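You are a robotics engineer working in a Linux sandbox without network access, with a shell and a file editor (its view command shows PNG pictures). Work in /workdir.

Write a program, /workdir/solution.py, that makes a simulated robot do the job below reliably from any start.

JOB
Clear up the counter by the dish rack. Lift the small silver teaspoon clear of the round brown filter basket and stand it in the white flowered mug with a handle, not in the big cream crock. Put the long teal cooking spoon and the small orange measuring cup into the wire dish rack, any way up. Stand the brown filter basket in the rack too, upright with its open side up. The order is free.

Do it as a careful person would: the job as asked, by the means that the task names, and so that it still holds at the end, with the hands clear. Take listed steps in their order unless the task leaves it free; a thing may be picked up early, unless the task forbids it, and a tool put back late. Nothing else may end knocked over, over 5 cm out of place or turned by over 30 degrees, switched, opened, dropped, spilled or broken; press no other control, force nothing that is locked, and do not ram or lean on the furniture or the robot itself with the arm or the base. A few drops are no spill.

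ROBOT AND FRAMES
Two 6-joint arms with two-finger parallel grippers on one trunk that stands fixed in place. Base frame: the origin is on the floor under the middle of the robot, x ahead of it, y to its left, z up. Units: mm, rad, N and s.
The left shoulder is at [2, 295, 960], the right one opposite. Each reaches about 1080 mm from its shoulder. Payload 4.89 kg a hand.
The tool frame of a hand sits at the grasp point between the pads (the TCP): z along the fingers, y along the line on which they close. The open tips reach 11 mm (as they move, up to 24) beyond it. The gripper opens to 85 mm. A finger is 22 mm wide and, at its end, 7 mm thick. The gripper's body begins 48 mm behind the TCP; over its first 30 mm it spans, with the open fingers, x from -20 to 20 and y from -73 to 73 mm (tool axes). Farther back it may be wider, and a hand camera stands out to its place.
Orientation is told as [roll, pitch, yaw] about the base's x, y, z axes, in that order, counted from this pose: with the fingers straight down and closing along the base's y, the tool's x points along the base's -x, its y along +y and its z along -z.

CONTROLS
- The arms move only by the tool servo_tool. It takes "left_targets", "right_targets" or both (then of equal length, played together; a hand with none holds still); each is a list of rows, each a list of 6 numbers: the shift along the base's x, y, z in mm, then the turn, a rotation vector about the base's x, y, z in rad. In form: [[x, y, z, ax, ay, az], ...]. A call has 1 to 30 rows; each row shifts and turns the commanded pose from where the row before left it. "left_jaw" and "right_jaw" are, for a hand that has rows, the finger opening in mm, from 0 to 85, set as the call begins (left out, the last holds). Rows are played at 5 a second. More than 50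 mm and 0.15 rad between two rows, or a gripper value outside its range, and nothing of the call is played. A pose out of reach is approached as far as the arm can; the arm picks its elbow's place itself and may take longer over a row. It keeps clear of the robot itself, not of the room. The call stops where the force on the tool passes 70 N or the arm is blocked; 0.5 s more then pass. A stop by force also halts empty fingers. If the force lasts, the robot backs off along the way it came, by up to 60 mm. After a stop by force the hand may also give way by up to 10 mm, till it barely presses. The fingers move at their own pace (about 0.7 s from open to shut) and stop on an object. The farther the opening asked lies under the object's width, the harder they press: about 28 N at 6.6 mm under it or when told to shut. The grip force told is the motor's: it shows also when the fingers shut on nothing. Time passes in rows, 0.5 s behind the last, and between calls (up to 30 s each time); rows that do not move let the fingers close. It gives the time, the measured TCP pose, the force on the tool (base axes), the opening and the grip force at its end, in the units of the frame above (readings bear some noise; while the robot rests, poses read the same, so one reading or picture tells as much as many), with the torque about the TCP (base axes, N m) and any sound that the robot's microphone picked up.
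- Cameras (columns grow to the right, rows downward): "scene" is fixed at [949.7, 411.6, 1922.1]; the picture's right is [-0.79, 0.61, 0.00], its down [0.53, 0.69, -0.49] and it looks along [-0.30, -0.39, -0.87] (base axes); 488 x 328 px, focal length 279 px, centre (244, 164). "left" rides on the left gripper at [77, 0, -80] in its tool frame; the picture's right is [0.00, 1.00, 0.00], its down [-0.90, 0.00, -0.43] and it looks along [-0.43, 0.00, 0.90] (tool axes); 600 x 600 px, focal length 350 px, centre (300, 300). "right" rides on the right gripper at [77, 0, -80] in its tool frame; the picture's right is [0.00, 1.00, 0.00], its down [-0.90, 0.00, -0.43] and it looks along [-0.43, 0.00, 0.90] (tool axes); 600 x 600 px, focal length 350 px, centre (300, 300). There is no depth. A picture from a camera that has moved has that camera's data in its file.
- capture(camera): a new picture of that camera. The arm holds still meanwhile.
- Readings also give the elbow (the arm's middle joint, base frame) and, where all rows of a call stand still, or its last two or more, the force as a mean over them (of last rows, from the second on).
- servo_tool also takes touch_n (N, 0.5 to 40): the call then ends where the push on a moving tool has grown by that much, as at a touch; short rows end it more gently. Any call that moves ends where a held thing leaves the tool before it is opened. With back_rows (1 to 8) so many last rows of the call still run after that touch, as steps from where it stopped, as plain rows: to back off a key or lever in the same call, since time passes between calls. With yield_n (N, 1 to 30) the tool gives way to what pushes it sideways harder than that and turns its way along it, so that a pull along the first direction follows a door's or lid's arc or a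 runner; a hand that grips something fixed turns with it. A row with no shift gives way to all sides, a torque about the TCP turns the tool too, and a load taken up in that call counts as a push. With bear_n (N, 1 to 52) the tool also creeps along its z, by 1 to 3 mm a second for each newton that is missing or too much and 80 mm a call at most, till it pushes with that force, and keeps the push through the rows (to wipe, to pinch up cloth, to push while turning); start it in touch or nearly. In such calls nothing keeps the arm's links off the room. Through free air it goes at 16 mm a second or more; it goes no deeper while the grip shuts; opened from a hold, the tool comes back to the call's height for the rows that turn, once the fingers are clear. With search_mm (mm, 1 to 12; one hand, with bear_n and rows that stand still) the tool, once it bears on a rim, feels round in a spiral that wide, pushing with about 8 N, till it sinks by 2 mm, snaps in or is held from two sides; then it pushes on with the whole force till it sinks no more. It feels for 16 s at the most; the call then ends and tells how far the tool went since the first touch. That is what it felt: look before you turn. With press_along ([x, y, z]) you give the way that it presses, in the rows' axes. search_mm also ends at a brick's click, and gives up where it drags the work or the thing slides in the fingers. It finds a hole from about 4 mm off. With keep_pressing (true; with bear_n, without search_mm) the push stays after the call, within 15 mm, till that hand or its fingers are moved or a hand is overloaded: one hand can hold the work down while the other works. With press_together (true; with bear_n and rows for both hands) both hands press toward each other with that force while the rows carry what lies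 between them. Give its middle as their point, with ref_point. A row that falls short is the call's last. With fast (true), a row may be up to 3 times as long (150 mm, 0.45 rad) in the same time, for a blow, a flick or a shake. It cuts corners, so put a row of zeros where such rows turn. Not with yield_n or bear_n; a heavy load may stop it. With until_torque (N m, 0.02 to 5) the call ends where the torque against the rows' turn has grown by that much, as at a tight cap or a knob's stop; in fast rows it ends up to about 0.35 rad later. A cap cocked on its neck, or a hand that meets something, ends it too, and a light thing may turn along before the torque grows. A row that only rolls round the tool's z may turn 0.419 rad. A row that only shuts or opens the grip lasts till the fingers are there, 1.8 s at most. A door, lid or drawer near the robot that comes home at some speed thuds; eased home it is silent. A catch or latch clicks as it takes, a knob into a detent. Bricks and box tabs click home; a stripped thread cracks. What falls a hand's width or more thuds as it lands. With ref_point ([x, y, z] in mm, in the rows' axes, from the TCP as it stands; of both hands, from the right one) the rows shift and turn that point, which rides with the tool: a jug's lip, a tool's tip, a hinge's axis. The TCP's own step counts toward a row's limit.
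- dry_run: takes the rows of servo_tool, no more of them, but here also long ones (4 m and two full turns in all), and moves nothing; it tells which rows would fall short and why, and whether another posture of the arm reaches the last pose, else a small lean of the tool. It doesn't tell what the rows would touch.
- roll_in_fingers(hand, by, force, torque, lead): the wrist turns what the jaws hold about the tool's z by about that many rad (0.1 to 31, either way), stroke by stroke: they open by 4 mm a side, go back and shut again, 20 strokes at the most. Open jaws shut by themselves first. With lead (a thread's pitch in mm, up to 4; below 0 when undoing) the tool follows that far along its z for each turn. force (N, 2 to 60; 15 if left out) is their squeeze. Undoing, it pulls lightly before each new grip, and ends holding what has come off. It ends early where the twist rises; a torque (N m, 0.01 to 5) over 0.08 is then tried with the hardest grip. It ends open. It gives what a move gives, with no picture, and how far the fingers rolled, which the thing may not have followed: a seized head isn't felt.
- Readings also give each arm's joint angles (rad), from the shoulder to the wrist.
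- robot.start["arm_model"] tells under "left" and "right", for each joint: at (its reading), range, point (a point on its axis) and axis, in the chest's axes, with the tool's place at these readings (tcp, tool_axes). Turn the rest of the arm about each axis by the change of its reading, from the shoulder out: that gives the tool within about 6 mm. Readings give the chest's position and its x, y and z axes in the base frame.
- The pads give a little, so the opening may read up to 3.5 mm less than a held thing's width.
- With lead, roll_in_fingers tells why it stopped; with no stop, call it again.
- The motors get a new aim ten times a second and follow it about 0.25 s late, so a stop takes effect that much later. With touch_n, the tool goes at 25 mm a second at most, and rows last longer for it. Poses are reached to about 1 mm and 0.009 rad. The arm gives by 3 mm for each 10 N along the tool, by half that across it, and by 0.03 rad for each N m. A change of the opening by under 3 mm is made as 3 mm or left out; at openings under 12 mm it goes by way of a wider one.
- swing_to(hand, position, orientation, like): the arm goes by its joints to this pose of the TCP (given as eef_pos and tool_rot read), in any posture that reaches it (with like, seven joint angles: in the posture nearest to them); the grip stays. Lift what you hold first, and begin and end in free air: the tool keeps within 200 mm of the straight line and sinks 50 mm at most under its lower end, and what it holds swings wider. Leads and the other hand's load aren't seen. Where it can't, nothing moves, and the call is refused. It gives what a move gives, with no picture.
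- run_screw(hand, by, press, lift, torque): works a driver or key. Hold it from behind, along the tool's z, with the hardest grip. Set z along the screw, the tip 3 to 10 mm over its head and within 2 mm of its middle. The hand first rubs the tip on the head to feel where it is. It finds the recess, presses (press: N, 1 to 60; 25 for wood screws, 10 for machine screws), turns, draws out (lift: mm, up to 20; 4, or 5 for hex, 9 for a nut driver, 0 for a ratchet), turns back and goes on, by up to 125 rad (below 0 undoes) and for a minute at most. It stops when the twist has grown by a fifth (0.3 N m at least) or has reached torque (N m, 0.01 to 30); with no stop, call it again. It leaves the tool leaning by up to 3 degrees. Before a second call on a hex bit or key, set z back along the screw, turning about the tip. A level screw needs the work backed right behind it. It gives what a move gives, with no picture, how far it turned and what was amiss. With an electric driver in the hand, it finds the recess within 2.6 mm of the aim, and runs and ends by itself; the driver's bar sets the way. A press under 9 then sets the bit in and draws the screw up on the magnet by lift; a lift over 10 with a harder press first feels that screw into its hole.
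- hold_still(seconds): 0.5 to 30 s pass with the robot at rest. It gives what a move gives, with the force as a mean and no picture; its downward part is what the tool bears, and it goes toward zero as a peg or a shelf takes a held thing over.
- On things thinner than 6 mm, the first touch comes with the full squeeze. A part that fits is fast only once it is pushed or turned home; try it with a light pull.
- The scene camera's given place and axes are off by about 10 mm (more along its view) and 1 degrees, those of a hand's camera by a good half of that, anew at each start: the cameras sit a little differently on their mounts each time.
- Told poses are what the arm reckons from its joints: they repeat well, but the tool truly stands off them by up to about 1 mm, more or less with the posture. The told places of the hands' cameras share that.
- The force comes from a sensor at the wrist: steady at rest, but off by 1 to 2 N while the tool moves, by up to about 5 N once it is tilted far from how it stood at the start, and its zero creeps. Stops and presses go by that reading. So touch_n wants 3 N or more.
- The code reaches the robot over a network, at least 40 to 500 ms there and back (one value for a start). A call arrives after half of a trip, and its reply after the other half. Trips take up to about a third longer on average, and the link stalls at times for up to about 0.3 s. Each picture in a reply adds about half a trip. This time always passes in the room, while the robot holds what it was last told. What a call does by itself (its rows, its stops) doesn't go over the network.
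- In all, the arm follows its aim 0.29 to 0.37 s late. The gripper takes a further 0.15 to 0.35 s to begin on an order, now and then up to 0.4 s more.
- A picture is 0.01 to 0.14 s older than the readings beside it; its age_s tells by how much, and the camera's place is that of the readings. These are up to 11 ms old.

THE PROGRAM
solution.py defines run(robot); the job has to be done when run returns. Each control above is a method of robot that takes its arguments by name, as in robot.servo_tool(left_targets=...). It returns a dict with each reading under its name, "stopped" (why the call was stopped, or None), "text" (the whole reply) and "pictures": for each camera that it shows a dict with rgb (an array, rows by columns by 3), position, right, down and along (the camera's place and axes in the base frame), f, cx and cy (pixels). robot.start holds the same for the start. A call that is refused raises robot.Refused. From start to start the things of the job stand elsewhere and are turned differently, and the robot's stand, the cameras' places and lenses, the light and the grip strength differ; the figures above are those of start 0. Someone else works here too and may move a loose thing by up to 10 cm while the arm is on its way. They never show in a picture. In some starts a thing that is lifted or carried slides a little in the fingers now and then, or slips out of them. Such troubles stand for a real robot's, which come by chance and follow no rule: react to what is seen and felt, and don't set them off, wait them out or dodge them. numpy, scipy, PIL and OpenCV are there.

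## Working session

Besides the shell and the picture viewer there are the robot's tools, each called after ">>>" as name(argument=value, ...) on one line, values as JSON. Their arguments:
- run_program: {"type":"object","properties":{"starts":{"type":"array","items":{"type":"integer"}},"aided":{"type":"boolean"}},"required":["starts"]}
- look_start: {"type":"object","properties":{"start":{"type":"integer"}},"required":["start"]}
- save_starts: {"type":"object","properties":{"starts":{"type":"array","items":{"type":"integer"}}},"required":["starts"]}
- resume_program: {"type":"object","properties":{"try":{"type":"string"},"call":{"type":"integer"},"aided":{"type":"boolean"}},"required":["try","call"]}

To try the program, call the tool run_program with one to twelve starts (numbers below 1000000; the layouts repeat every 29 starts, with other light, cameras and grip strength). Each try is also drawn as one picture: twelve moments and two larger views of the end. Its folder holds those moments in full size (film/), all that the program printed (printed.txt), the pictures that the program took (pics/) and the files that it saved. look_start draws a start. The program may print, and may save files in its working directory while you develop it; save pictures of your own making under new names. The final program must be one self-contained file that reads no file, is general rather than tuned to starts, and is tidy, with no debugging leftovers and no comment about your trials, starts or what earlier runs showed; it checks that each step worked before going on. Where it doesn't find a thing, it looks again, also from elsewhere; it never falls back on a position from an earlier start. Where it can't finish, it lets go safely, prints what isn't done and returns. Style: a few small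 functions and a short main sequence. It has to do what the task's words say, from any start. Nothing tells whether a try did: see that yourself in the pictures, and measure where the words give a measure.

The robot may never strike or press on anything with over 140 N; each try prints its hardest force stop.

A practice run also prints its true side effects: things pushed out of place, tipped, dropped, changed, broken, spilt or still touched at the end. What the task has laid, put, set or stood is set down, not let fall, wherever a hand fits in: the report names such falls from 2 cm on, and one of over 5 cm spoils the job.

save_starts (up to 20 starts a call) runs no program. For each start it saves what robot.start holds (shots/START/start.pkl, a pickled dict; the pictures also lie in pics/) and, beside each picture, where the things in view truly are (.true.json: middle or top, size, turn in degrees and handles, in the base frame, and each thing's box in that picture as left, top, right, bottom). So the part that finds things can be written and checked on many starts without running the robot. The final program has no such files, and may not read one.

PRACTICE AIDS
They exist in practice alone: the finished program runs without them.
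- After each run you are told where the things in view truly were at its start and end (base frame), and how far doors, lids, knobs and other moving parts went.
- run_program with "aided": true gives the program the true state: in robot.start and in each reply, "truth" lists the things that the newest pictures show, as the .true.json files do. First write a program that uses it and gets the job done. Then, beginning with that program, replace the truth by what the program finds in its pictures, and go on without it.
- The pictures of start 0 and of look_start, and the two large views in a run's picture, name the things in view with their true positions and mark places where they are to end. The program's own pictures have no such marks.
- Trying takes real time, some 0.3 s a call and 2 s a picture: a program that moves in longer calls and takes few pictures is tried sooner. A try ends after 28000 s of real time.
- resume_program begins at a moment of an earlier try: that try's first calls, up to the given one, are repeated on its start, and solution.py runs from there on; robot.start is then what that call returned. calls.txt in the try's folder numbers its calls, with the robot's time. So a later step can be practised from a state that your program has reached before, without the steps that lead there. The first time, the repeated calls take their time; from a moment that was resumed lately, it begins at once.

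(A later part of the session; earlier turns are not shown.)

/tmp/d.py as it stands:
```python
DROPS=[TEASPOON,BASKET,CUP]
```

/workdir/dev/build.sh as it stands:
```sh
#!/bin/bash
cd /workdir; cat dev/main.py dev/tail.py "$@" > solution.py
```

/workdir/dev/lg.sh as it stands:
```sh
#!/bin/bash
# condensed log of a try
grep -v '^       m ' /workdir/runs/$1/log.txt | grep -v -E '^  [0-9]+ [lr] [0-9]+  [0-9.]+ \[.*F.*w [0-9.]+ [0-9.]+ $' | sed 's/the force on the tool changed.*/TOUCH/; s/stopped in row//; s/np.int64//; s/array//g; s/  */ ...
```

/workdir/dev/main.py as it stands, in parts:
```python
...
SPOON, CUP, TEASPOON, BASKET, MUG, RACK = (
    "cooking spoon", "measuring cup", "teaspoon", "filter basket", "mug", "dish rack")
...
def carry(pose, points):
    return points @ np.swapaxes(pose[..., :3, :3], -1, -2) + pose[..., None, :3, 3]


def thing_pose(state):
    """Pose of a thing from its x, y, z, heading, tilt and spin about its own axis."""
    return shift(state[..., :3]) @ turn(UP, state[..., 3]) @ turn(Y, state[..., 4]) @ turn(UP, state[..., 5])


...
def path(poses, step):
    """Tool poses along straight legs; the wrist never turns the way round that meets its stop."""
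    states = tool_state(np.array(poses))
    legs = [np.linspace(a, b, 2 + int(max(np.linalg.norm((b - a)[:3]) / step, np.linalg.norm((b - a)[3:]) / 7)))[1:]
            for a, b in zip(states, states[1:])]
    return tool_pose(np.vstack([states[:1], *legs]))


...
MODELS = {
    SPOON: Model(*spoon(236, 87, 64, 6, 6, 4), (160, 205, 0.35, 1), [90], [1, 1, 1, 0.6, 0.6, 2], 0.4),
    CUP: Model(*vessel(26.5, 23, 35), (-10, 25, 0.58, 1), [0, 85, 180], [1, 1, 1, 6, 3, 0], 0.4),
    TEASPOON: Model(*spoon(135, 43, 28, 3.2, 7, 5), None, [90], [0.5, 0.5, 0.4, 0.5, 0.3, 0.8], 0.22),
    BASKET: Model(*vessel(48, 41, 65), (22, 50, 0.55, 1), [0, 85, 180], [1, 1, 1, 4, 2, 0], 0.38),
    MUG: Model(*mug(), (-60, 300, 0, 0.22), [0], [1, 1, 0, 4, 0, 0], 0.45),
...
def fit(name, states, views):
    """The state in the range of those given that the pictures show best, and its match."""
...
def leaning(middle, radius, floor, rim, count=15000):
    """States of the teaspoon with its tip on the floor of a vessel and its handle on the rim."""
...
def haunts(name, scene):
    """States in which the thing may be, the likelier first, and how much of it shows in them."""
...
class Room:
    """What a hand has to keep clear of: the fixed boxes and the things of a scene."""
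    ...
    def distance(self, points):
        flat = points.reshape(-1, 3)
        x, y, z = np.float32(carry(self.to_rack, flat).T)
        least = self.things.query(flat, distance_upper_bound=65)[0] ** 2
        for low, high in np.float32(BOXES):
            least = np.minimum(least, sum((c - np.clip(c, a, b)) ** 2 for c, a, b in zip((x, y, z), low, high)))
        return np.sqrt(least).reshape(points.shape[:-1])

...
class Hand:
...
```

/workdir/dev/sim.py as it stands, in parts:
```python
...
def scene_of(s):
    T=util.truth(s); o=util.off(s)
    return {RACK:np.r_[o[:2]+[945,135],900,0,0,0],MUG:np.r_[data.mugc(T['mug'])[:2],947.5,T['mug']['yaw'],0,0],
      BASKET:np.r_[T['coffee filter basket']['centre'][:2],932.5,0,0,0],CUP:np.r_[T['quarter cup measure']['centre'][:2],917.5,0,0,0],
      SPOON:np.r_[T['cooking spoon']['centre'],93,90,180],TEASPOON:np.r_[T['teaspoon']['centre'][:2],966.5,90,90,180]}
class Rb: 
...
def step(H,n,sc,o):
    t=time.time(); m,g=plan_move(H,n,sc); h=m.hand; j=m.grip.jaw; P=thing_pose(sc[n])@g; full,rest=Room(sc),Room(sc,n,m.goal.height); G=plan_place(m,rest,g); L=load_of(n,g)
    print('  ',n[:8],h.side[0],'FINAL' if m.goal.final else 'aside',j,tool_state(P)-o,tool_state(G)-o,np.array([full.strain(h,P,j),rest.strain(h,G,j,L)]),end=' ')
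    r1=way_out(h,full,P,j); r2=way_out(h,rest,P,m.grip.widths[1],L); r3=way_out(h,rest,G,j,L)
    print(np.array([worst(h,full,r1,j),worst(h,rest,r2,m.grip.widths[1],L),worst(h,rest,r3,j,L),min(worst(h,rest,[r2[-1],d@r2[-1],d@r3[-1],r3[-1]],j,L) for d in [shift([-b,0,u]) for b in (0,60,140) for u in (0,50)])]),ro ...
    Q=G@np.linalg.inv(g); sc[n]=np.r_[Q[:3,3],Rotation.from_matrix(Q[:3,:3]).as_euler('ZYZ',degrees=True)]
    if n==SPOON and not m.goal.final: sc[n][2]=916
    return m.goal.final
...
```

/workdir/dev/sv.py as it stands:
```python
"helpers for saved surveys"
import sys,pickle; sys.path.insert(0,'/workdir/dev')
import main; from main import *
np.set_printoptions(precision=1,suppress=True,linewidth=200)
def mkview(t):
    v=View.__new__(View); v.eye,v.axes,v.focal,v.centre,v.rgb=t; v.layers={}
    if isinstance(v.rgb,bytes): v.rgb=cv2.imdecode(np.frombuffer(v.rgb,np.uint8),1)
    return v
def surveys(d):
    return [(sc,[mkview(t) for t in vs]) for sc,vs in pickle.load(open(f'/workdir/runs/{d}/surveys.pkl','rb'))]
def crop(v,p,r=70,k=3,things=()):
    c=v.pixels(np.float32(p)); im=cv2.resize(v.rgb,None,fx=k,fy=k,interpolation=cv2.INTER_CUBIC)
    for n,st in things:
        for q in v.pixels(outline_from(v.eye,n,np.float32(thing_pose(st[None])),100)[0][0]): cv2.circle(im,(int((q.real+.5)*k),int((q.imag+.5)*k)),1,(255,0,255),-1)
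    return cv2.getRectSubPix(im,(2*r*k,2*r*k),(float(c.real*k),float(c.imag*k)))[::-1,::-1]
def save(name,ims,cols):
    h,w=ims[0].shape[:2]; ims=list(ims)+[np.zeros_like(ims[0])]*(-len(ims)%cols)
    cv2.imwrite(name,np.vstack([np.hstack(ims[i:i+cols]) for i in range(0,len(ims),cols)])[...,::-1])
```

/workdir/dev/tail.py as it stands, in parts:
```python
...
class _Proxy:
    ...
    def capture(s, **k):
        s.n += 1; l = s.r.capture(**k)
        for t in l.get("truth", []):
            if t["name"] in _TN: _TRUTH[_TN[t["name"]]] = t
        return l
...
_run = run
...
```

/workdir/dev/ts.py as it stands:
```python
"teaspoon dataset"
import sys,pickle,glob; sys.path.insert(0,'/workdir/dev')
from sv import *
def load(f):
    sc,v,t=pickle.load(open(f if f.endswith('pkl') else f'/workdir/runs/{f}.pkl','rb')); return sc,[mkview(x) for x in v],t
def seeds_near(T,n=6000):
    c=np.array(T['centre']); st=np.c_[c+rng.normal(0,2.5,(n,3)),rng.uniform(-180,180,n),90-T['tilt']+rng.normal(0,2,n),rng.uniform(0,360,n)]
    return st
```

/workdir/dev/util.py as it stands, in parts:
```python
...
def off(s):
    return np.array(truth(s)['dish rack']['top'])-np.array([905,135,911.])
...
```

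View /tmp/a.png

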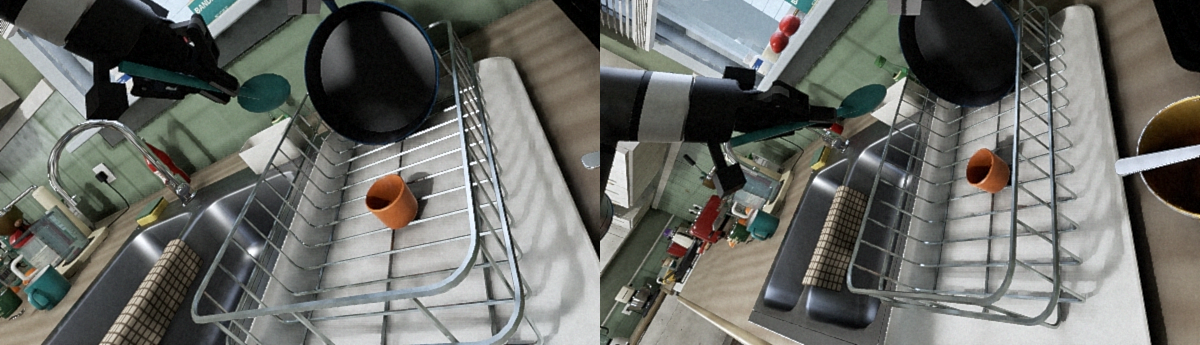

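```bash
cd /workdir; cat > /tmp/tsp.py <<'E'
import sys,warnings; warnings.simplefilter('ignore'); sys.path.insert(0,'/workdir/dev')
from sim import *
R=np.random.default_rng(int(sys.argv[1]))
for k in range(7):
    s=int(R.integers(29)); sc=scene_of(s); rb=Rb(s); H=[Hand(rb,'left'),Hand(rb,'right')]; o=np.r_[util.off(s),0,0,0]
    sc[CUP]=np.r_[sc[RACK][:2]+[-30,-10],930,0,0,0]; sc[SPOON]=np.r_[sc[RACK][:2]+[-50,70],919,180,90,180]
    if k<3: sc[TEASPOON]=leaning(sc[BASKET],43,904,964)[R.integers(1000)]; sc[TEASPOON][5]=180
    else:
        while True:
            st=np.r_[sc[RACK][:2]+R.uniform([-230,-480],[-30,-230]),901,R.uniform(-180,180),90,180]
            if Room(sc,TEASPOON).distance(carry(thing_pose(st),MODELS[TEASPOON].skin)).min()>3: break
        sc[TEASPOON]=st
    print(s,o[:2],sc[TEASPOON]-o,'mug',sc[MUG][:2]-o[:2])
    try:
        for j in range(3):
            if step(H,TEASPOON,sc,o): break
    except Trouble as e: print('   TROUBLE',e)
E
(python3 /tmp/tsp.py 1 > /tmp/s1.txt 2>&1 & python3 /tmp/tsp.py 2 > /tmp/s2.txt 2>&1; wait); cat /tmp/s1.txt /tmp/s2.txt | sed 's/  */ /g'
```

```text
13 [ 0. -50.] [ 883. -117. 953. 36. 44. 180.] mug [ 817. -437.]
 teaspoon r FINAL 26 [ 908. -93. 1005. 9. -56. 28.] [ 834. -454. 1029. -58. -46. -49.] [ 0. 11.] [ 0. 24. 10. 0.] 90
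21 [ 0. -50.] [ 870. -167. 951. -78. 46. 180.] mug [ 767. -326.]
 teaspoon r FINAL 26 [ 872. -205. 1001. -37. -38. -68.] [ 785. -320. 1033. 41. -62. 29.] [0. 2.] [ 0. 26. 2. 0.] 98
1 [-50. 0.] [ 829. -157. 955. -136. 40. 180.] mug [ 762. -394.]
 teaspoon r FINAL 26 [ 795. -189. 1014. 20. -20. 44.] [ 740. -393. 1047. 0. -0. -0.] [0. 0.] [ 0. 30. 0. 0.] 12
23 [ 0. 50.] [ 777. -239. 901. 118. 90. 180.] mug [ 775. -402.]
 teaspoon r FINAL 26 [ 746. -180. 912. -17. -9. -62.] [ 763. -416. 1039. -56. -0. 83.] [0. 0.] [0. 0. 0. 2.] 14
27 [-50. 0.] [ 797. -208. 901. -170. 90. 180.] mug [ 835. -433.]
 teaspoon r FINAL 26 [ 730. -219. 912. 5. -26. 10.] [ 813. -438. 1040. -54. -7. 83.] [1. 0.] [ 0. 65. 0. 0.] 12
25 [ 0. 50.] [ 823. -263. 901. 104. 90. 180.] mug [ 676. -345.]
 teaspoon r FINAL 26 [ 808. -205. 912. 18. -0. -75.] [ 654. -333. 1030. -101. 17. 63.] [ 5. 16.] [ 0. 0. 16. 17.] 56
21 [ 0. -50.] [ 776. -232. 901. -132. 90. 180.] mug [ 767. -326.]
 teaspoon r aside 42 [ 806. -197. 913. -2. -1. 48.] [ 756. -111. 912. -2. -0. 17.] [0. 0.] [ 0. 15. 0. 0.] 81
 teaspoon r FINAL 26 [ 650. -144. 912. 3. -9. 17.] [ 753. -312. 1037. 66. 3. -80.] [0. 0.] [0. 0. 0. 0.] 13
24 [-50. 0.] [ 827. -169. 966. -120. 22. 180.] mug [ 712. -400.]
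 teaspoon r FINAL 26 [ 814. -192. 1036. 12. -7. 60.] [ 691. -398. 1049. 0. -0. -0.] [0. 0.] [ 0. 42. 0. 0.] 13
3 [0. 0.] [ 842. -100. 968. 70. 20. 180.] mug [ 763. -340.]
 teaspoon r FINAL 26 [ 845. -90. 1033. 55. -22. 69.] [ 782. -338. 1037. 1. -61. 2.] [0. 0.] [ 0. 80. 0. 0.] 13
12 [0. 0.] [ 847. -169. 951. -71. 46. 180.] mug [ 790. -340.]
 teaspoon r FINAL 26 [ 857. -205. 1002. -41. -28. -66.] [ 810. -333. 1033. 45. -59. 33.] [0. 1.] [ 0. 65. 1. 0.] 12
13 [ 0. -50.] [ 726. -276. 901. 57. 90. 180.] mug [ 817. -437.]
 teaspoon r FINAL 26 [ 761. -224. 913. 0. -0. 57.] [ 835. -437. 1035. 3. -72. 2.] [0. 0.] [0. 0. 0. 0.] 13
2 [ 0. 50.] [ 827. -307. 901. -24. 90. 180.] mug [ 763. -347.]
 teaspoon r aside 26 [ 881. -330. 912. -14. -21. -23.] [728. -76. 911. 25. -5. 91.] [11. 27.] [ 5. 37. 0. 0.] 110
 teaspoon r FINAL 26 [727. -72. 912. 7. -5. 90.] [ 777. -329. 1031. 50. -56. 44.] [5. 4.] [1. 3. 3. 0.] 12
19 [50. 0.] [ 800. -187. 901. 168. 90. 180.] mug [ 786. -375.]
 teaspoon r FINAL 26 [ 734. -173. 912. -4. -17. -12.] [ 767. -367. 1039. 61. 0. -79.] [0. 0.] [ 0. 86. 0. 0.] 15
19 [50. 0.] [ 852. -247. 901. -113. 90. 180.] mug [ 786. -375.]
 teaspoon r FINAL 26 [ 826. -305. 913. -2. -5. 67.] [ 785. -350. 1031. 66. 8. -84.] [0. 8.] [ 0. 81. 10. 14.] 18
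```

```bash
cd /workdir; cat > dev/resume.py <<'E'

def run(robot):
    global JOB
    JOB = ONLY
    p = _Proxy(robot)
    p.start = {**robot.start, "pictures": {s: robot.capture(camera=s)["pictures"][s] for s in ("left", "right")}}
    _run(p)
E
echo 'ONLY=(TEASPOON,BASKET)' > /tmp/d.py; dev/build.sh /tmp/d.py dev/resume.py; for r in 104 106 107; do tail -1 runs/014_start$r/calls.txt; done; sed -n 211,214p runs/014_start103/calls.txt
```

```text
180 515.4 s servo_tool
215 718.1 s servo_tool
179 526.7 s servo_tool
211 693.6 s servo_tool
212 694.0 s capture
213 697.2 s servo_tool
214 728.9 s servo_tool
```

>>> resume_program(try="runs/014_start104", call=180, aided=true)

```text
start 104: the program ran to its end; ended at 1261 s after 251 calls; force stops 0; side effects: none; picture: runs/019_start104/film.png
truly, at the start (base frame, mm): teaspoon middle [860.0, -191.0, 969.0], turned 180.0 degrees; mug middle [698.0, -455.0, 948.0], turned 128.0 degrees; cooking spoon middle [695.0, 47.0, 911.0], turned -177.0 degrees; dish rack top [905.0, 85.0, 911.0], turned 180.0 degrees; coffee filter basket middle [860.0, -190.0, 933.0], turned 180.0 degrees; quarter cup measure middle [696.0, -187.0, 918.0], turned 170.0 degrees
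truly, at the end (base frame, mm): teaspoon middle [699.0, -456.0, 965.0], turned 36.0 degrees; mug middle [698.0, -455.0, 948.0], turned 128.0 degrees; cooking spoon middle [896.0, 150.0, 919.0], turned -83.0 degrees; dish rack top [905.0, 85.0, 911.0], turned -180.0 degrees; coffee filter basket middle [833.0, 25.0, 945.0], turned 157.0 degrees; quarter cup measure middle [917.0, 69.0, 930.0], turned -157.0 degrees
truly, parts that move: glass cupboard left door turns from 0 (shut) to 95 (open) degrees: 0 at the start, 0 to 0 on the way, 0 at the end; towel drawer slides from 0 (shut) to 402 (open) mm: -0 at the start, -0 to -0 on the way, -0 at the end
teaspoon: it slipped out of the fingers
teaspoon: it slipped out of the fingers
teaspoon: the fingers did not get hold of it
teaspoon: it slipped out of the fingers
teaspoon: it is no longer where it was
done
```

>>> resume_program(try="runs/014_start107", call=179, aided=true)

```text
start 107: the program ran to its end; ended at 903 s after 132 calls; force stops 0; side effects: none; picture: runs/020_start107/film.png
truly, at the start (base frame, mm): teaspoon middle [860.0, -92.0, 969.0], turned 180.0 degrees; mug middle [728.0, -336.0, 948.0], turned 18.0 degrees; cooking spoon middle [695.0, 147.0, 911.0], turned -177.0 degrees; dish rack top [905.0, 185.0, 911.0], turned 180.0 degrees; coffee filter basket middle [860.0, -90.0, 933.0], turned 180.0 degrees; quarter cup measure middle [717.0, -116.0, 918.0], turned 146.0 degrees
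truly, at the end (base frame, mm): teaspoon middle [699.0, -352.0, 964.0], turned -38.0 degrees; mug middle [728.0, -336.0, 948.0], turned 18.0 degrees; cooking spoon middle [892.0, 259.0, 919.0], turned -86.0 degrees; dish rack top [905.0, 185.0, 911.0], turned 180.0 degrees; coffee filter basket middle [829.0, 129.0, 945.0], turned 177.0 degrees; quarter cup measure middle [905.0, 175.0, 930.0], turned -128.0 degrees; peppercorns jar middle [665.0, -570.0, 943.0], turned -150.0 degrees
truly, parts that move: glass cupboard left door turns from 0 (shut) to 95 (open) degrees: 0 at the start, 0 to 0 on the way, 0 at the end; towel drawer slides from 0 (shut) to 402 (open) mm: -0 at the start, -0 to -0 on the way, -0 at the end
done
```

```bash
cd /workdir; for r in 019_start104 020_start107; do echo == $r; dev/lg.sh $r | grep -E "survey #|teaspoon|TROUBLE|TOUCH|plan_place|check_hold|pick_up|left the|_jaw': 0" | cut -c1-170; done
```

```text
== 019_start104
survey #1 6 views
 teaspoon [ 876.5 -192.1 948.8 -11.7 54.6 -9.7] 0.30 true [880.0, -192.0, 947.0] yaw -102.0 tilt 145 t 24.6
plan_grasp ('right', 'teaspoon', True, 26, np.float64(164.0), ([ 921. , -194.4, 992. , -45.6, -32.6, -20.3])) t 8.1
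plan_grasp ('left', 'teaspoon', True, 26, np.float64(inf), ([ 921.1, -195.4, 993.2, -38.1, -30.9, -19.8])) t 7.7
plan_grasp ('right', 'teaspoon', True, 42, np.float64(inf), ([ 836.6, -179.2, 932.4, -26.5, -16.2, -21.1])) t 10.3
plan_grasp ('left', 'teaspoon', True, 42, np.float64(inf), ([ 836.7, -178.4, 932. , -31. , -16.1, -22.6])) t 10.0
plan_grasp ('right', 'teaspoon', False, 26, np.float64(98.0), ([ 917.5, -199.6, 992.2, -16.2, -52.2, -12.5])) t 7.0
plan_grasp ('left', 'teaspoon', False, 26, np.float64(inf), ([ 918.8, -198. , 993.1, -24.2, -43.3, -14.6])) t 7.3
plan_grasp ('right', 'teaspoon', False, 42, np.float64(inf), ([ 831.2, -181.3, 929.9, -17.1, -46.7, -13. ])) t 8.8
plan_grasp ('left', 'teaspoon', False, 42, np.float64(inf), ([ 831.2, -181.3, 929.9, -17.1, -46.7, -13. ])) t 8.9
 47 r 1 {'right_jaw': 0} 621.7 [ 917.9 -199.7 993.8 -15.8 -52.2 -12.5] F [-0.6, 3.1, 1.9] w 14.4 29.1 
pick_up [ 1. -0.4 0.1] t 0.5
plan_place [ 712.1 -349.3 915.3 -19. -5. -91. ] t 2.1
 51 r 30 {'touch_n': 4} 645.2 [ 711.9 -349.4 926.9 -19.2 -5.1 -91. ] F [-0.1, 0.5, 3.2] w 14.4 28.7 19 (right hand): TOUCH
survey #3 6 views
 teaspoon [ 715.8 -296.9 900.2 -88.9 87.3 180. ] 0.23 true [716.0, -297.0, 903.0] yaw 180.0 tilt 177 t 32.6
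plan_grasp ('right', 'teaspoon', True, 26, np.float64(16.0), ([ 717. , -359.6, 915.2, -0.9, -0. , -88.9])) t 8.2
 73 r 25 {'touch_n': 4} 718.6 [ 718.6 -358.5 923.7 -1. -0. -89. ] F [-0.7, -0.3, 2.5] w 25.9 0.7 22 (right hand): TOUCH
 75 r 1 {'right_jaw': 0} 720.8 [ 718.3 -358.5 924.1 -0.9 -0. -88.9] F [-1.7, -1.2, 7.0] w 14.4 28.5 
 76 r 19 722.5 [ 717.1 -359.2 991. -0.9 -0. -88.9] F [-0.8, -1.1, 0.8] w 0.0 23.4 6 (right hand): the held thing left the tool; the comma
pick_up TROUBLE it slipped out of the fingers
survey #5 6 views
 teaspoon [ 715.1 -303.4 899.8 -89.7 87.7 180. ] 0.23 true [716.0, -303.0, 903.0] yaw 179.0 tilt 177 t 32.7
plan_grasp ('right', 'teaspoon', True, 26, np.float64(17.0), ([ 715.4, -365.5, 914.2, -3.9, -0. , -89.7])) t 8.8
 97 r 23 {'touch_n': 4} 793.1 [ 715.2 -366.1 924.2 -3.9 -0. -89.8] F [-0.4, -0.9, 2.3] w 25.9 0.0 20 (right hand): TOUCH
 99 r 1 {'right_jaw': 0} 795.9 [ 714.8 -366. 924.6 -3.8 -0. -89.7] F [-1.4, -1.2, 5.9] w 14.4 28.5 
 100 r 19 798.3 [ 715.6 -365.8 1035.1 -3.8 -0.1 -89.7] F [-0.2, -1.2, 0.3] w 0.0 23.0 10 (right hand): the held thing left the tool; the comm
pick_up TROUBLE it slipped out of the fingers
survey #7 6 views
 teaspoon [ 760.4 -334.8 901.9 -154. 91.6 180. ] 0.23 true [758.0, -335.0, 904.0] yaw -64.0 tilt 0 t 32.7
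plan_grasp ('right', 'teaspoon', True, 26, np.float64(29.0), ([ 703.4, -362.2, 912.2, -0.7, -1.5, 26. ])) t 8.6
 121 r 21 {'touch_n': 4} 867.5 [ 703.6 -362.3 924. -0.6 -1.8 25.9] F [-0.6, -1.5, 1.2] w 25.9 0.1 19 (right hand): TOUCH
 123 r 1 {'right_jaw': 0} 870.0 [ 703.3 -361.8 923.6 -0.5 -1.6 25.9] F [-1.9, 0.7, 6.0] w 0.0 23.7 
pick_up TROUBLE the fingers did not get hold of it
survey #9 6 views
 teaspoon [ 796.3 -371. 901.1 -160. 88.4 180. ] 0.24 true [791.0, -372.0, 904.0] yaw -68.0 tilt 0 t 32.6
 147 r 1 {'right_jaw': 0} 943.3 [ 821. -164.7 967.2 9. -9.1 52. ] F [0.3, -3.0, 3.5] w 5.0 26.7 
pick_up [ 0.3 -1.2 0.3] t 0.6
plan_place [809.2 61.9 977.3 3.8 -10.1 24.5] t 2.0
 151 r 30 {'touch_n': 4} 961.8 [809.4 61.7 985.3 3.9 -10.2 24.3] F [-0.1, 0.0, 0.7] w 3.6 25.6 21 (right hand): TOUCH
survey #11 6 views
 teaspoon [ 792.6 -372. 901.9 -158.8 90.6 180. ] 0.27 true [791.0, -372.0, 904.0] yaw -68.0 tilt 0 t 28.8
plan_grasp ('right', 'teaspoon', True, 26, np.float64(42.0), ([ 735.6, -394.2, 913.2, -2.9, 8.2, 21.2])) t 8.3
 173 r 23 {'touch_n': 4} 1034.2 [ 737.7 -393.1 924.8 -2.9 8.4 21.1] F [0.1, -1.4, 1.4] w 25.9 0.0 20 (right hand): TOUCH
 175 r 1 {'right_jaw': 0} 1036.6 [ 738. -393.4 925.2 -3. 8.2 21. ] F [-0.2, -3.0, 5.9] w 13.7 28.5 
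pick_up [11.8 0.2 -1.8] t 0.4
plan_place [ 691.2 -455.3 1033. -74. 42.3 48.4] t 3.0
check_hold TROUBLE the arm fell short
 179 r 30 {'touch_n': 12} 1058.8 [ 660.4 -410.6 1166.3 -20.8 16.7 28.2] F [-0.2, -1.7, 0.7] w 0.0 23.3 30 (right hand): the held thing left the tool; the comm heard: thud
put_back TROUBLE it slipped out of the fingers
survey #14 6 views
 teaspoon [ 690.3 -351.9 900.1 164.2 87. 180. ] 0.26 true [690.0, -350.0, 903.0] yaw 75.0 tilt 177 t 31.6
plan_grasp ('right', 'teaspoon', True, 26, np.float64(14.0), ([ 622.7, -332.8, 912.9, -10.3, -36.3, -15.7])) t 7.3
look_closely TROUBLE it is no longer where it was
pick_up TROUBLE it is no longer where it was
survey #16 6 views
 teaspoon [ 690.7 -352.8 899.7 162.8 87. 180. ] 0.27 true [690.0, -350.0, 903.0] yaw 75.0 tilt 177 t 28.9
plan_grasp ('right', 'teaspoon', True, 26, np.float64(15.0), ([ 623.5, -332. , 912.5, -11.3, -36.5, -17.2])) t 6.7
 220 r 22 {'touch_n': 4} 1192.7 [ 623.1 -330.8 925.3 -11.1 -36.7 -17.1] F [0.4, 1.7, 1.8] w 25.9 0.0 19 (right hand): TOUCH
 222 r 1 {'right_jaw': 0} 1195.5 [ 623.2 -329.9 925.6 -11.1 -36.6 -16.9] F [-0.1, 2.2, 5.0] w 14.4 28.8 
pick_up [11.9 0.6 0.8] t 0.3
plan_place [ 692.8 -468.5 1046.5 35. -0. -76.6] t 2.9
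check_hold ('swing', np.float64(1.0), ' true [703.0, -465.0, 1108.0] yaw 11.0 tilt 110', ([-41.3, 1. , 60.5]), ([-40.1, -0.9, 63. ]), ([-40.7, 1.6, 60.6])) t 2.4
plan_place [ 689.5 -470. 1044.8 38.2 0. -74.4] t 2.9
 231 r 30 {'touch_n': 4} 1230.1 [ 688.9 -468.9 1041.4 38.2 0.2 -74.6] F [0.6, -2.2, 2.1] w 14.4 28.6 26 (right hand): TOUCH
survey #19 6 views
 teaspoon [ 700.6 -458.6 964.6 129.5 31.3 -6.7] 0.30 true [699.0, -456.0, 965.0] yaw 36.0 tilt 122 t 21.4
== 020_start107
survey #1 6 views
 teaspoon [ 879.2 -190.4 903.2 4.1 91.2 180. ] 0.31 true [882.0, -193.0, 904.0] yaw 94.0 tilt 0 t 31.7
plan_grasp ('right', 'teaspoon', True, 26, np.float64(inf), ([ 936.1, -188.1, 912.1, 11.2, -30.1, 1.1])) t 7.6
plan_grasp ('left', 'teaspoon', True, 26, np.float64(inf), ([ 938.4, -178.5, 910.6, -39.1, -19.2, 10.6])) t 7.8
plan_grasp ('right', 'teaspoon', True, 42, np.float64(inf), ([ 832.8, -192.5, 916.1, -5.7, -2.6, -175.7])) t 10.3
plan_grasp ('left', 'teaspoon', True, 42, np.float64(inf), ([ 834.7, -185.7, 912.9, -42.4, 6.8, 1.4])) t 10.6
plan_grasp ('right', 'teaspoon', False, 26, np.float64(inf), ([ 935.1, -188.1, 911.5, 11. , -35.9, 0.6])) t 7.4
plan_grasp ('left', 'teaspoon', False, 26, np.float64(inf), ([ 932.9, -184.5, 909.6, -7.9, -49.9, -168.4])) t 7.4
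plan_grasp ('right', 'teaspoon', False, 42, np.float64(8.0), ([ 831.2, -193.9, 916. , 0.7, -10.4, 4.1])) t 9.0
 45 r 23 {'touch_n': 4} 637.2 [ 832.1 -193.9 923.9 0.9 -10.3 4.3] F [0.6, -0.7, 1.9] w 41.4 0.0 22 (right hand): TOUCH
 47 r 1 {'right_jaw': 0} 640.1 [ 831.9 -194.1 925.5 0.8 -10.5 4.3] F [-0.4, -1.5, 8.1] w 28.1 38.8 
pick_up [8.1 1.1 0.4] t 0.4
plan_place [ 733.4 -170.5 919.9 -11.7 -0. -89.8] t 2.3
 51 r 30 {'touch_n': 4} 664.8 [ 733.8 -169.7 925.3 -11.5 0. -90. ] F [-0.3, -0.8, 2.1] w 28.1 39.0 22 (right hand): TOUCH
survey #3 6 views
 teaspoon [ 730.2 -216.8 901.9 -90.5 90.4 180. ] 0.27 true [733.0, -220.0, 904.0] yaw -1.0 tilt 0 t 29.1
plan_grasp ('right', 'teaspoon', True, 26, np.float64(35.0), ([ 729.7, -277.1, 913.1, -12.8, 0.1, 89.5])) t 8.0
 73 r 22 {'touch_n': 4} 739.9 [ 729.7 -276.8 925.7 -13. -0.1 89.6] F [0.1, -1.0, 3.0] w 25.9 0.3 19 (right hand): TOUCH
 75 r 1 {'right_jaw': 0} 742.6 [ 728.6 -276.7 926.2 -12.5 -0.2 89.6] F [-1.1, -0.8, 6.8] w 13.7 38.3 
pick_up [11.4 1. -0.3] t 0.3
plan_place [ 692.6 -336.6 1034.6 -80.8 31.1 62.1] t 2.7
check_hold ('swing', np.float64(0.0), ' true [678.0, -346.0, 1108.0] yaw -22.0 tilt 75', ([-62. , 1.6, 10.1]), ([-63.6, -1. , 9.1]), ([-60.8, -1.9, 10. ])) t 2.4
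plan_place [ 693.5 -333.9 1033.1 -81.3 30.4 61.5] t 2.7
 84 r 30 {'touch_n': 4} 777.4 [ 692.8 -334. 1029.4 -81.2 30. 61.9] F [-1.6, -0.6, 4.4] w 13.7 39.2 27 (right hand): TOUCH
survey #6 6 views
 teaspoon [ 695.4 -349.8 963.8 -126.4 27.1 179.9] 0.34 true [699.0, -352.0, 964.0] yaw -38.0 tilt 63 t 20.8
 109 r 1 {'right_jaw': 0} 853.4 [843.5 -45. 965. 8.4 -26.5 19.8] F [1.7, -2.0, 3.3] w 6.7 39.1 
pick_up [-0.1 -0.5 -1.3] t 0.5
plan_place [816. 169.3 975.7 4. -28.6 8.9] t 1.9
 113 r 30 {'touch_n': 4} 872.9 [815.8 170.2 981.1 3.7 -28.7 9. ] F [1.0, -1.4, 1.6] w 6.3 38.5 23 (right hand): TOUCH
survey #8 6 views
 teaspoon [ 695.4 -350.3 963.7 -125.6 27.2 179.2] 0.32 true [699.0, -352.0, 964.0] yaw -38.0 tilt 63
```

```bash
cd /workdir; dev/build.sh; cp dev/main.py dev/main_v4.py
```

```text
(no output)
```

>>> run_program(starts=[110,111,112,113,114,115], aided=true)

```text
start 110: the program ran to its end; ended at 607 s after 194 calls; force stops 0; side effects: none; picture: runs/021_start110/film.png
truly, at the start (base frame, mm): teaspoon middle [860.0, -92.0, 969.0], turned 180.0 degrees; mug middle [787.0, -337.0, 948.0], turned 52.0 degrees; cooking spoon middle [695.0, 147.0, 911.0], turned -177.0 degrees; dish rack top [905.0, 185.0, 911.0], turned 180.0 degrees; coffee filter basket middle [860.0, -90.0, 933.0], turned 180.0 degrees; quarter cup measure middle [704.0, -127.0, 918.0], turned -78.0 degrees
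truly, at the end (base frame, mm): teaspoon middle [792.0, -357.0, 965.0], turned 83.0 degrees; mug middle [787.0, -337.0, 948.0], turned 52.0 degrees; cooking spoon middle [893.0, 252.0, 919.0], turned -84.0 degrees; dish rack top [905.0, 185.0, 911.0], turned 180.0 degrees; coffee filter basket middle [830.0, 130.0, 945.0], turned 147.0 degrees; quarter cup measure middle [905.0, 175.0, 930.0], turned -86.0 degrees; peppercorns jar middle [665.0, -570.0, 943.0], turned -150.0 degrees
truly, parts that move: glass cupboard left door turns from 0 (shut) to 95 (open) degrees: 0 at the start, 0 to 0 on the way, 0 at the end
done

start 111: the program ran to its end; ended at 627 s after 214 calls; force stops 0; side effects: none; picture: runs/021_start111/film.png
truly, at the start (base frame, mm): teaspoon middle [810.0, -141.0, 969.0], turned 180.0 degrees; mug middle [647.0, -387.0, 948.0], turned 140.0 degrees; cooking spoon middle [645.0, 97.0, 911.0], turned -177.0 degrees; dish rack top [855.0, 135.0, 911.0], turned 180.0 degrees; coffee filter basket middle [810.0, -140.0, 933.0], turned 180.0 degrees; quarter cup measure middle [675.0, -142.0, 918.0], turned -105.0 degrees
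truly, at the end (base frame, mm): teaspoon middle [677.0, -402.0, 967.0], turned 118.0 degrees; mug middle [647.0, -387.0, 948.0], turned 140.0 degrees; cooking spoon middle [841.0, 208.0, 919.0], turned -85.0 degrees; dish rack top [855.0, 135.0, 911.0], turned 180.0 degrees; coffee filter basket middle [776.0, 80.0, 945.0], turned -116.0 degrees; quarter cup measure middle [866.0, 128.0, 930.0], turned -67.0 degrees; glass cupboard left door middle [838.0, -326.0, 1459.0], turned to 0.0 degrees (shut 0.0, open 95.0); peppercorns jar middle [615.0, -620.0, 943.0], turned -150.0 degrees
truly, parts that move: glass cupboard left door turns from 0 (shut) to 95 (open) degrees: 0 at the start, 0 to 0 on the way, 0 at the end
filter basket: it is no longer where it was
done

start 112: the program ran to its end; ended at 557 s after 194 calls; force stops 0; side effects: none; picture: runs/021_start112/film.png
truly, at the start (base frame, mm): teaspoon middle [860.0, -92.0, 969.0], turned 180.0 degrees; mug middle [683.0, -277.0, 948.0], turned 68.0 degrees; cooking spoon middle [695.0, 147.0, 911.0], turned -177.0 degrees; dish rack top [905.0, 185.0, 911.0], turned 180.0 degrees; coffee filter basket middle [860.0, -90.0, 933.0], turned 180.0 degrees; quarter cup measure middle [826.0, -265.0, 918.0], turned -95.0 degrees
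truly, at the end (base frame, mm): teaspoon middle [694.0, -298.0, 967.0], turned 76.0 degrees; mug middle [683.0, -277.0, 948.0], turned 68.0 degrees; cooking spoon middle [896.0, 257.0, 919.0], turned -84.0 degrees; dish rack top [905.0, 185.0, 911.0], turned 180.0 degrees; coffee filter basket middle [836.0, 135.0, 945.0], turned -162.0 degrees; quarter cup measure middle [910.0, 180.0, 930.0], turned -12.0 degrees; peppercorns jar middle [665.0, -570.0, 943.0], turned -150.0 degrees
truly, parts that move: glass cupboard left door turns from 0 (shut) to 95 (open) degrees: 0 at the start, 0 to 0 on the way, 0 at the end
done

start 113: the program ran to its end; ended at 542 s after 189 calls; force stops 0; side effects: none; picture: runs/021_start113/film.png
truly, at the start (base frame, mm): teaspoon middle [810.0, -141.0, 969.0], turned 180.0 degrees; mug middle [614.0, -406.0, 948.0], turned -77.0 degrees; cooking spoon middle [645.0, 97.0, 911.0], turned -177.0 degrees; dish rack top [855.0, 135.0, 911.0], turned 180.0 degrees; coffee filter basket middle [810.0, -140.0, 933.0], turned 180.0 degrees; quarter cup measure middle [676.0, -201.0, 918.0], turned -174.0 degrees; glass cupboard left door middle [838.0, -326.0, 1459.0], turned to 0.0 degrees (shut 0.0, open 95.0)
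truly, at the end (base frame, mm): teaspoon middle [625.0, -386.0, 965.0], turned 111.0 degrees; mug middle [614.0, -406.0, 948.0], turned -77.0 degrees; cooking spoon middle [844.0, 211.0, 919.0], turned -84.0 degrees; dish rack top [855.0, 135.0, 911.0], turned 180.0 degrees; coffee filter basket middle [777.0, 77.0, 945.0], turned 174.0 degrees; quarter cup measure middle [866.0, 124.0, 930.0], turned -156.0 degrees; glass cupboard left door middle [838.0, -326.0, 1459.0], turned to 0.0 degrees (shut 0.0, open 95.0); peppercorns jar middle [615.0, -620.0, 943.0], turned -150.0 degrees
truly, parts that move: glass cupboard left door turns from 0 (shut) to 95 (open) degrees: 0 at the start, 0 to 0 on the way, 0 at the end; towel drawer slides from 0 (shut) to 402 (open) mm: -0 at the start, -0 to -0 on the way, -0 at the end
cooking spoon: it slipped out of the fingers
done

start 114: the program ran to its end; ended at 560 s after 194 calls; force stops 0; side effects: none; picture: runs/021_start114/film.png
truly, at the start (base frame, mm): teaspoon middle [810.0, -141.0, 969.0], turned 180.0 degrees; mug middle [803.0, -440.0, 948.0], turned -23.0 degrees; cooking spoon middle [645.0, 97.0, 911.0], turned -177.0 degrees; dish rack top [855.0, 135.0, 911.0], turned 180.0 degrees; coffee filter basket middle [810.0, -140.0, 933.0], turned 180.0 degrees; quarter cup measure middle [620.0, -180.0, 918.0], turned 116.0 degrees
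truly, at the end (base frame, mm): teaspoon middle [801.0, -429.0, 964.0], turned 106.0 degrees; mug middle [803.0, -440.0, 948.0], turned -23.0 degrees; cooking spoon middle [839.0, 201.0, 919.0], turned -87.0 degrees; dish rack top [855.0, 135.0, 911.0], turned 180.0 degrees; coffee filter basket middle [777.0, 75.0, 945.0], turned 158.0 degrees; quarter cup measure middle [865.0, 124.0, 930.0], turned 162.0 degrees; glass cupboard left door middle [838.0, -326.0, 1459.0], turned to 0.0 degrees (shut 0.0, open 95.0); peppercorns jar middle [615.0, -620.0, 943.0], turned -150.0 degrees
truly, parts that move: glass cupboard left door turns from 0 (shut) to 95 (open) degrees: 0 at the start, 0 to 0 on the way, 0 at the end; glass cupboard right door turns from 0 (shut) to 95 (open) degrees: 0 at the start, 0 to 0 on the way, 0 at the end
done

start 115: the program ran to its end; ended at 578 s after 193 calls; force stops 0; side effects: none; picture: runs/021_start115/film.png
truly, at the start (base frame, mm): teaspoon middle [810.0, -141.0, 969.0], turned 180.0 degrees; mug middle [633.0, -407.0, 948.0], turned -169.0 degrees; cooking spoon middle [645.0, 97.0, 911.0], turned -177.0 degrees; dish rack top [855.0, 135.0, 911.0], turned 180.0 degrees; coffee filter basket middle [810.0, -140.0, 933.0], turned 180.0 degrees; quarter cup measure middle [710.0, -293.0, 918.0], turned 119.0 degrees
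truly, at the end (base frame, mm): teaspoon middle [664.0, -403.0, 963.0], turned 89.0 degrees; mug middle [633.0, -407.0, 948.0], turned -169.0 degrees; cooking spoon middle [843.0, 208.0, 919.0], turned -86.0 degrees; dish rack top [855.0, 135.0, 911.0], turned 180.0 degrees; coffee filter basket middle [779.0, 77.0, 945.0], turned 168.0 degrees; quarter cup measure middle [866.0, 126.0, 930.0], turned 164.0 degrees; glass cupboard left door middle [838.0, -326.0, 1459.0], turned to 0.0 degrees (shut 0.0, open 95.0); peppercorns jar middle [615.0, -620.0, 943.0], turned -150.0 degrees
truly, parts that move: glass cupboard left door turns from 0 (shut) to 95 (open) degrees: 0 at the start, 0 to 0 on the way, 0 at the end
done
```

```bash
cd /workdir; cat > dev/brief.sh <<'E'
#!/bin/bash
for r in "$@"; do echo "== $r"; /workdir/dev/lg.sh $(basename $r) | grep -E "TROUBLE|check_hold|left the|heard|set_down False|put_back|12 views" | sed -E "s/np.float64//; s/ true .*tilt/ tilt/; s/[()']//g" | cut -c1-150; /workdir/dev/lg.sh $(basename $r) | grep -E "^ teaspoon" | tail -2 | cut -c1-110; done
E
chmod +x dev/brief.sh; dev/brief.sh runs/021_*
```

```text
== runs/021_start110
check_hold swing, 0.0,  tilt 18, [10.1, 3.6, 5.9], [14.8, 0.1, 6.7], [11.9, 0.4, 6.3] t 1.4
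check_hold swing, -2.0,  tilt 72, [63.4, 5.8, 13.5], [64.5, -0.7, 14.9], [63.1, -1.6, 14.9] t 2.3
 teaspoon [ 793. -356.4 962.8 6.8 25.5 165.7] 0.25 true [792.0, -357.0, 965.0] yaw 83.0 tilt 65 t 21.2
 teaspoon [ 792.9 -356.5 963.4 6.8 25.3 165.3] 0.24 true [792.0, -357.0, 965.0] yaw 83.0 tilt 65
== runs/021_start111
check_hold swing, -8.0,  tilt 11, [8.5, 0.3, 1.4], [15.5, 0.3, 6.4], [11.9, 1.1, 4.7] t 1.4
check_hold swing, -1.0,  tilt 73, [60.8, 1.4, 20.8], [63.4, 0.7, 21.2], [59.2, 0.3, 22. ] t 2.4
look_closely TROUBLE it is no longer where it was
pick_up TROUBLE it is no longer where it was
 teaspoon [ 677.9 -400.4 966.1 -8. 23.3 218. ] 0.36 true [677.0, -402.0, 967.0] yaw 118.0 tilt 72
 teaspoon [ 678. -400.3 964.9 -8.3 23. 217.3] 0.35 true [677.0, -402.0, 967.0] yaw 118.0 tilt 72
== runs/021_start112
check_hold swing, 0.0,  tilt 18, [9.3, 1.9, 4.9], [15. , 0.4, 8.3], [11.2, -0.7, 9.2] t 1.5
check_hold swing, -2.0,  tilt 89, [64.8, 3. , 19.3], [62.6, 0.6, 14.7], [64.2, -0.3, 17.9] t 2.6
 teaspoon [ 697.6 -296.4 968.4 -28.2 23.4 192.7] 0.34 true [694.0, -298.0, 967.0] yaw 76.0 tilt 68 t 20.3
 teaspoon [ 697.5 -296.2 967.3 -28.5 23.2 192. ] 0.36 true [694.0, -298.0, 967.0] yaw 76.0 tilt 68
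== runs/021_start113
 77 l 8 210.3 [ 646.8 -99.2 1024.5 1.1 -19.4 -87.5] F [0.1, 0.4, -0.1] w 0.0 25.0 8 left hand: the held thing left the tool; the comman heard: thud
set_down TROUBLE it slipped out of the fingers
check_hold swing, -2.0,  tilt 1, [ 8.4, -3.5, 6.8], [13.2, 0.6, 3.9], [13.4, 0.1, 6.9] t 1.3
check_hold swing, -1.0,  tilt 85, [60.4, -1. , 31.4], [61.2, 1.5, 28.4], [60.9, 0.9, 29.4] t 2.4
 teaspoon [ 625.4 -385.6 964.8 11.5 26.2 192.2] 0.38 true [625.0, -386.0, 965.0] yaw 111.0 tilt 64 t 21.1
 teaspoon [ 625.3 -385.3 965. 11.3 26.1 192.3] 0.37 true [625.0, -386.0, 965.0] yaw 111.0 tilt 64
== runs/021_start114
check_hold swing, -1.0,  tilt 2, [10.5, 5. , 8. ], [15. , -0.6, 7. ], [16.7, -1.1, 6.5] t 1.4
check_hold swing, 0.0,  tilt 97, [60.5, -1.7, 32.4], [61.5, -0. , 29. ], [60.5, 1. , 27.4] t 2.4
 teaspoon [ 800. -429.7 964. 14.9 31.3 159.2] 0.25 true [801.0, -429.0, 964.0] yaw 106.0 tilt 63 t 21.1
 teaspoon [ 800.2 -430. 963.1 15.6 31. 162.3] 0.21 true [801.0, -429.0, 964.0] yaw 106.0 tilt 63
== runs/021_start115
check_hold swing, -0.0,  tilt 18, [9.6, 2.5, 7.3], [14.1, -0.6, 8.3], [12.1, 0.5, 9.1] t 1.3
check_hold swing, 0.0,  tilt 72, [61.9, -0.8, 27.5], [62. , 1.1, 21.2], [61.1, 1.1, 22. ] t 2.5
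 teaspoon [ 666.7 -401.9 960.7 -11. 28.8 190.4] 0.30 true [664.0, -403.0, 963.0] yaw 89.0 tilt 62 t 21.3
 teaspoon [ 666.5 -401.8 960.3 -10.7 28.6 189.7] 0.29 true [664.0, -403.0, 963.0] yaw 89.0 tilt 62
```

View /workdir/runs/021_start113/film.png

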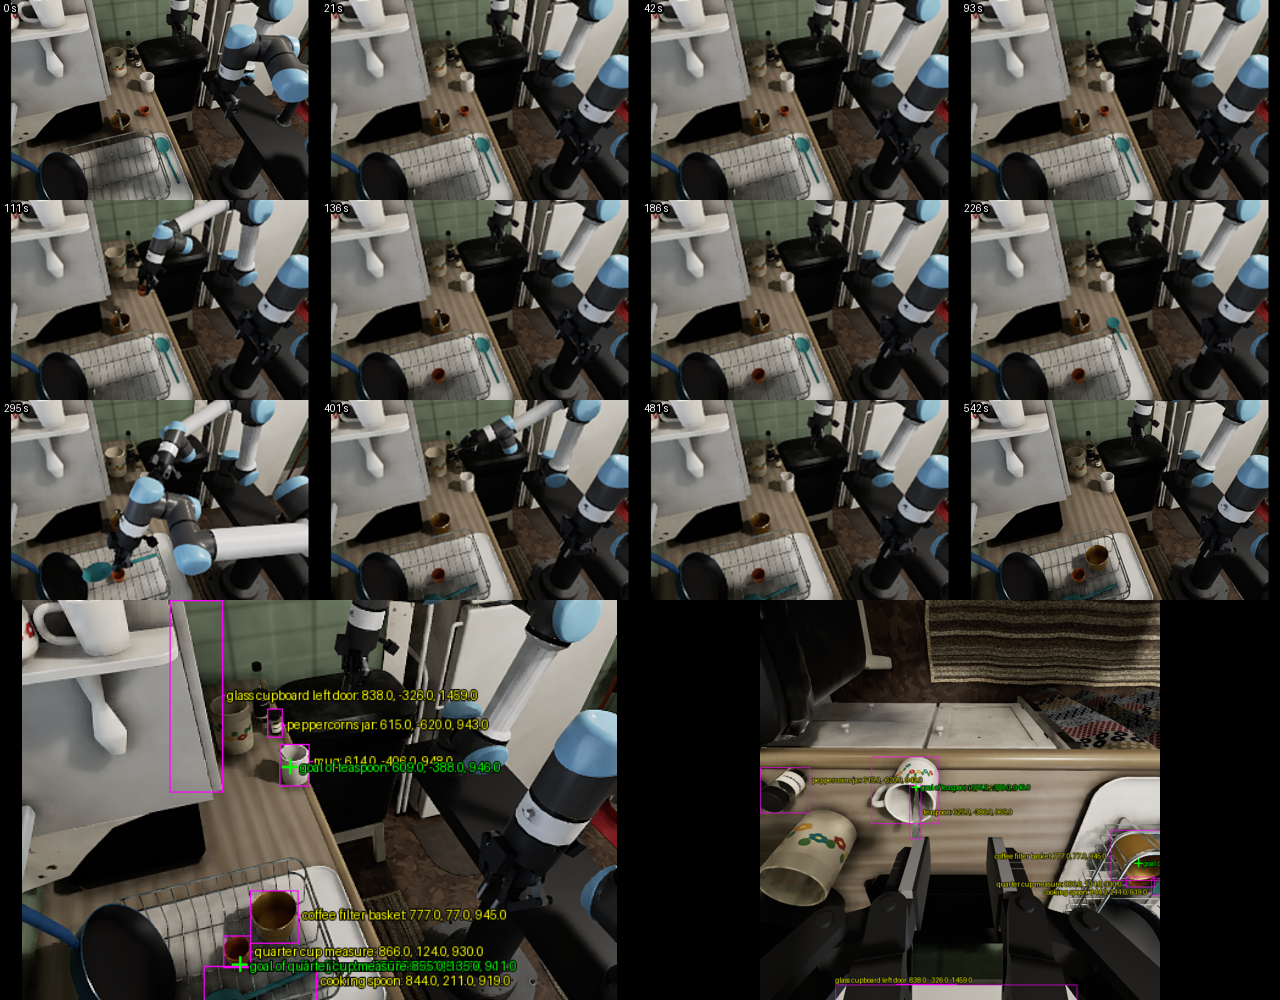

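```bash
cd /workdir; cat > /tmp/t.py <<'E'
import sys,time; sys.path.insert(0,'/workdir/dev')
from ts import *
import main
M=main.match
def two(before,w):
    def m(name,poses,views,blur=1.0,count=120):
        return M(name,poses,views,blur,count)-w*M(name,poses,before,blur,count)
    return m
L=[('019_start104','014_start104',(1,3,5,7,9,11,14,19)),('020_start107','014_start107',(1,3,6)),('014_start103','014_start103',(9,11,13,22,24)),('014_start106','014_start106',(9,11,13)),('021_start111','021_start111',(9,)),('021_start113','021_start113',(9,))]
k=0
for run,first,ns in L:
    before=load(first+'/survey01')[1]
    for n in ns:
        k+=1
        if k%2!=int(sys.argv[1]): continue
        try: sc,v,t=load(f'{run}/survey{n:02d}')
        except FileNotFoundError: continue
        T=t[TEASPOON]; row=''
        for w in (0,1):
            main.match=two(before,w) if w else M
            s,score=fit(TEASPOON,list(haunts(TEASPOON,sc))[-1][0],v[:6]); d=np.linalg.norm(s[:3]-T['centre'])
            row+=f" {score:.2f}{'*' if d<12 else ' '} {s[[0,1,3]].round()}".ljust(32)
        print(run,n,row,T['centre'],flush=True)
E
(python3 /tmp/t.py 0 > /tmp/s1.txt 2>&1 & python3 /tmp/t.py 1 > /tmp/s2.txt 2>&1; wait); sort -k1,1 -k2n /tmp/s1.txt /tmp/s2.txt
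```

```text
014_start103 9  0.18  [ 589. -233.   89.]       0.18  [ 589. -235.   89.]       [810.0, -191.0, 969.0]
014_start103 11  0.20* [ 751. -209.   71.]       0.18  [ 589. -231.   89.]       [751.0, -205.0, 903.0]
014_start103 13  0.31* [ 751. -206.   69.]       0.30* [ 751. -206.   69.]       [751.0, -205.0, 903.0]
014_start103 22  0.16  [ 589. -254.   89.]       0.17  [ 588. -236.   89.]       [645.0, -404.0, 969.0]
014_start103 24  0.18  [ 909. -296.   94.]       0.18  [ 589. -234.   89.]       [645.0, -404.0, 969.0]
014_start106 9  0.19  [ 689. -188.   89.]       0.16  [ 689. -293.   89.]       [910.0, -142.0, 969.0]
014_start106 11  0.19  [ 689. -206.   89.]       0.16  [ 688. -295.   89.]       [924.0, -199.0, 904.0]
014_start106 13  0.27* [ 923. -201.   21.]       0.28* [ 924. -200.   21.]       [924.0, -199.0, 904.0]
019_start104 1  0.19  [ 637. -254.   89.]       0.08  [ 898. -337.   80.]       [880.0, -192.0, 947.0]
019_start104 3  0.23* [ 716. -297.  -89.]       0.23* [ 716. -297.  -89.]       [716.0, -297.0, 903.0]
019_start104 5  0.23* [ 716. -303.  -89.]       0.23* [ 715. -303.  -90.]       [716.0, -303.0, 903.0]
019_start104 7  0.23* [ 760. -335. -154.]       0.23* [ 760. -335. -154.]       [758.0, -335.0, 904.0]
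019_start104 9  0.25* [ 793. -372. -160.]       0.25* [ 793. -372. -160.]       [791.0, -372.0, 904.0]
019_start104 11  0.27* [ 793. -372. -159.]       0.27* [ 793. -372. -159.]       [791.0, -372.0, 904.0]
019_start104 14  0.26* [ 690. -352.  164.]       0.26* [ 690. -352.  164.]       [690.0, -350.0, 903.0]
019_start104 19  0.17  [ 637. -259.   89.]       0.12  [ 960. -228.  -95.]       [699.0, -456.0, 965.0]
020_start107 1  0.31* [ 879. -190.    4.]       0.31* [ 879. -191.    4.]       [882.0, -193.0, 904.0]
020_start107 3  0.27* [ 730. -217.  -90.]       0.27* [ 730. -217.  -90.]       [733.0, -220.0, 904.0]
020_start107 6  0.20  [ 635. -156.   89.]       0.12  [ 634. -122.   89.]       [699.0, -352.0, 964.0]
```

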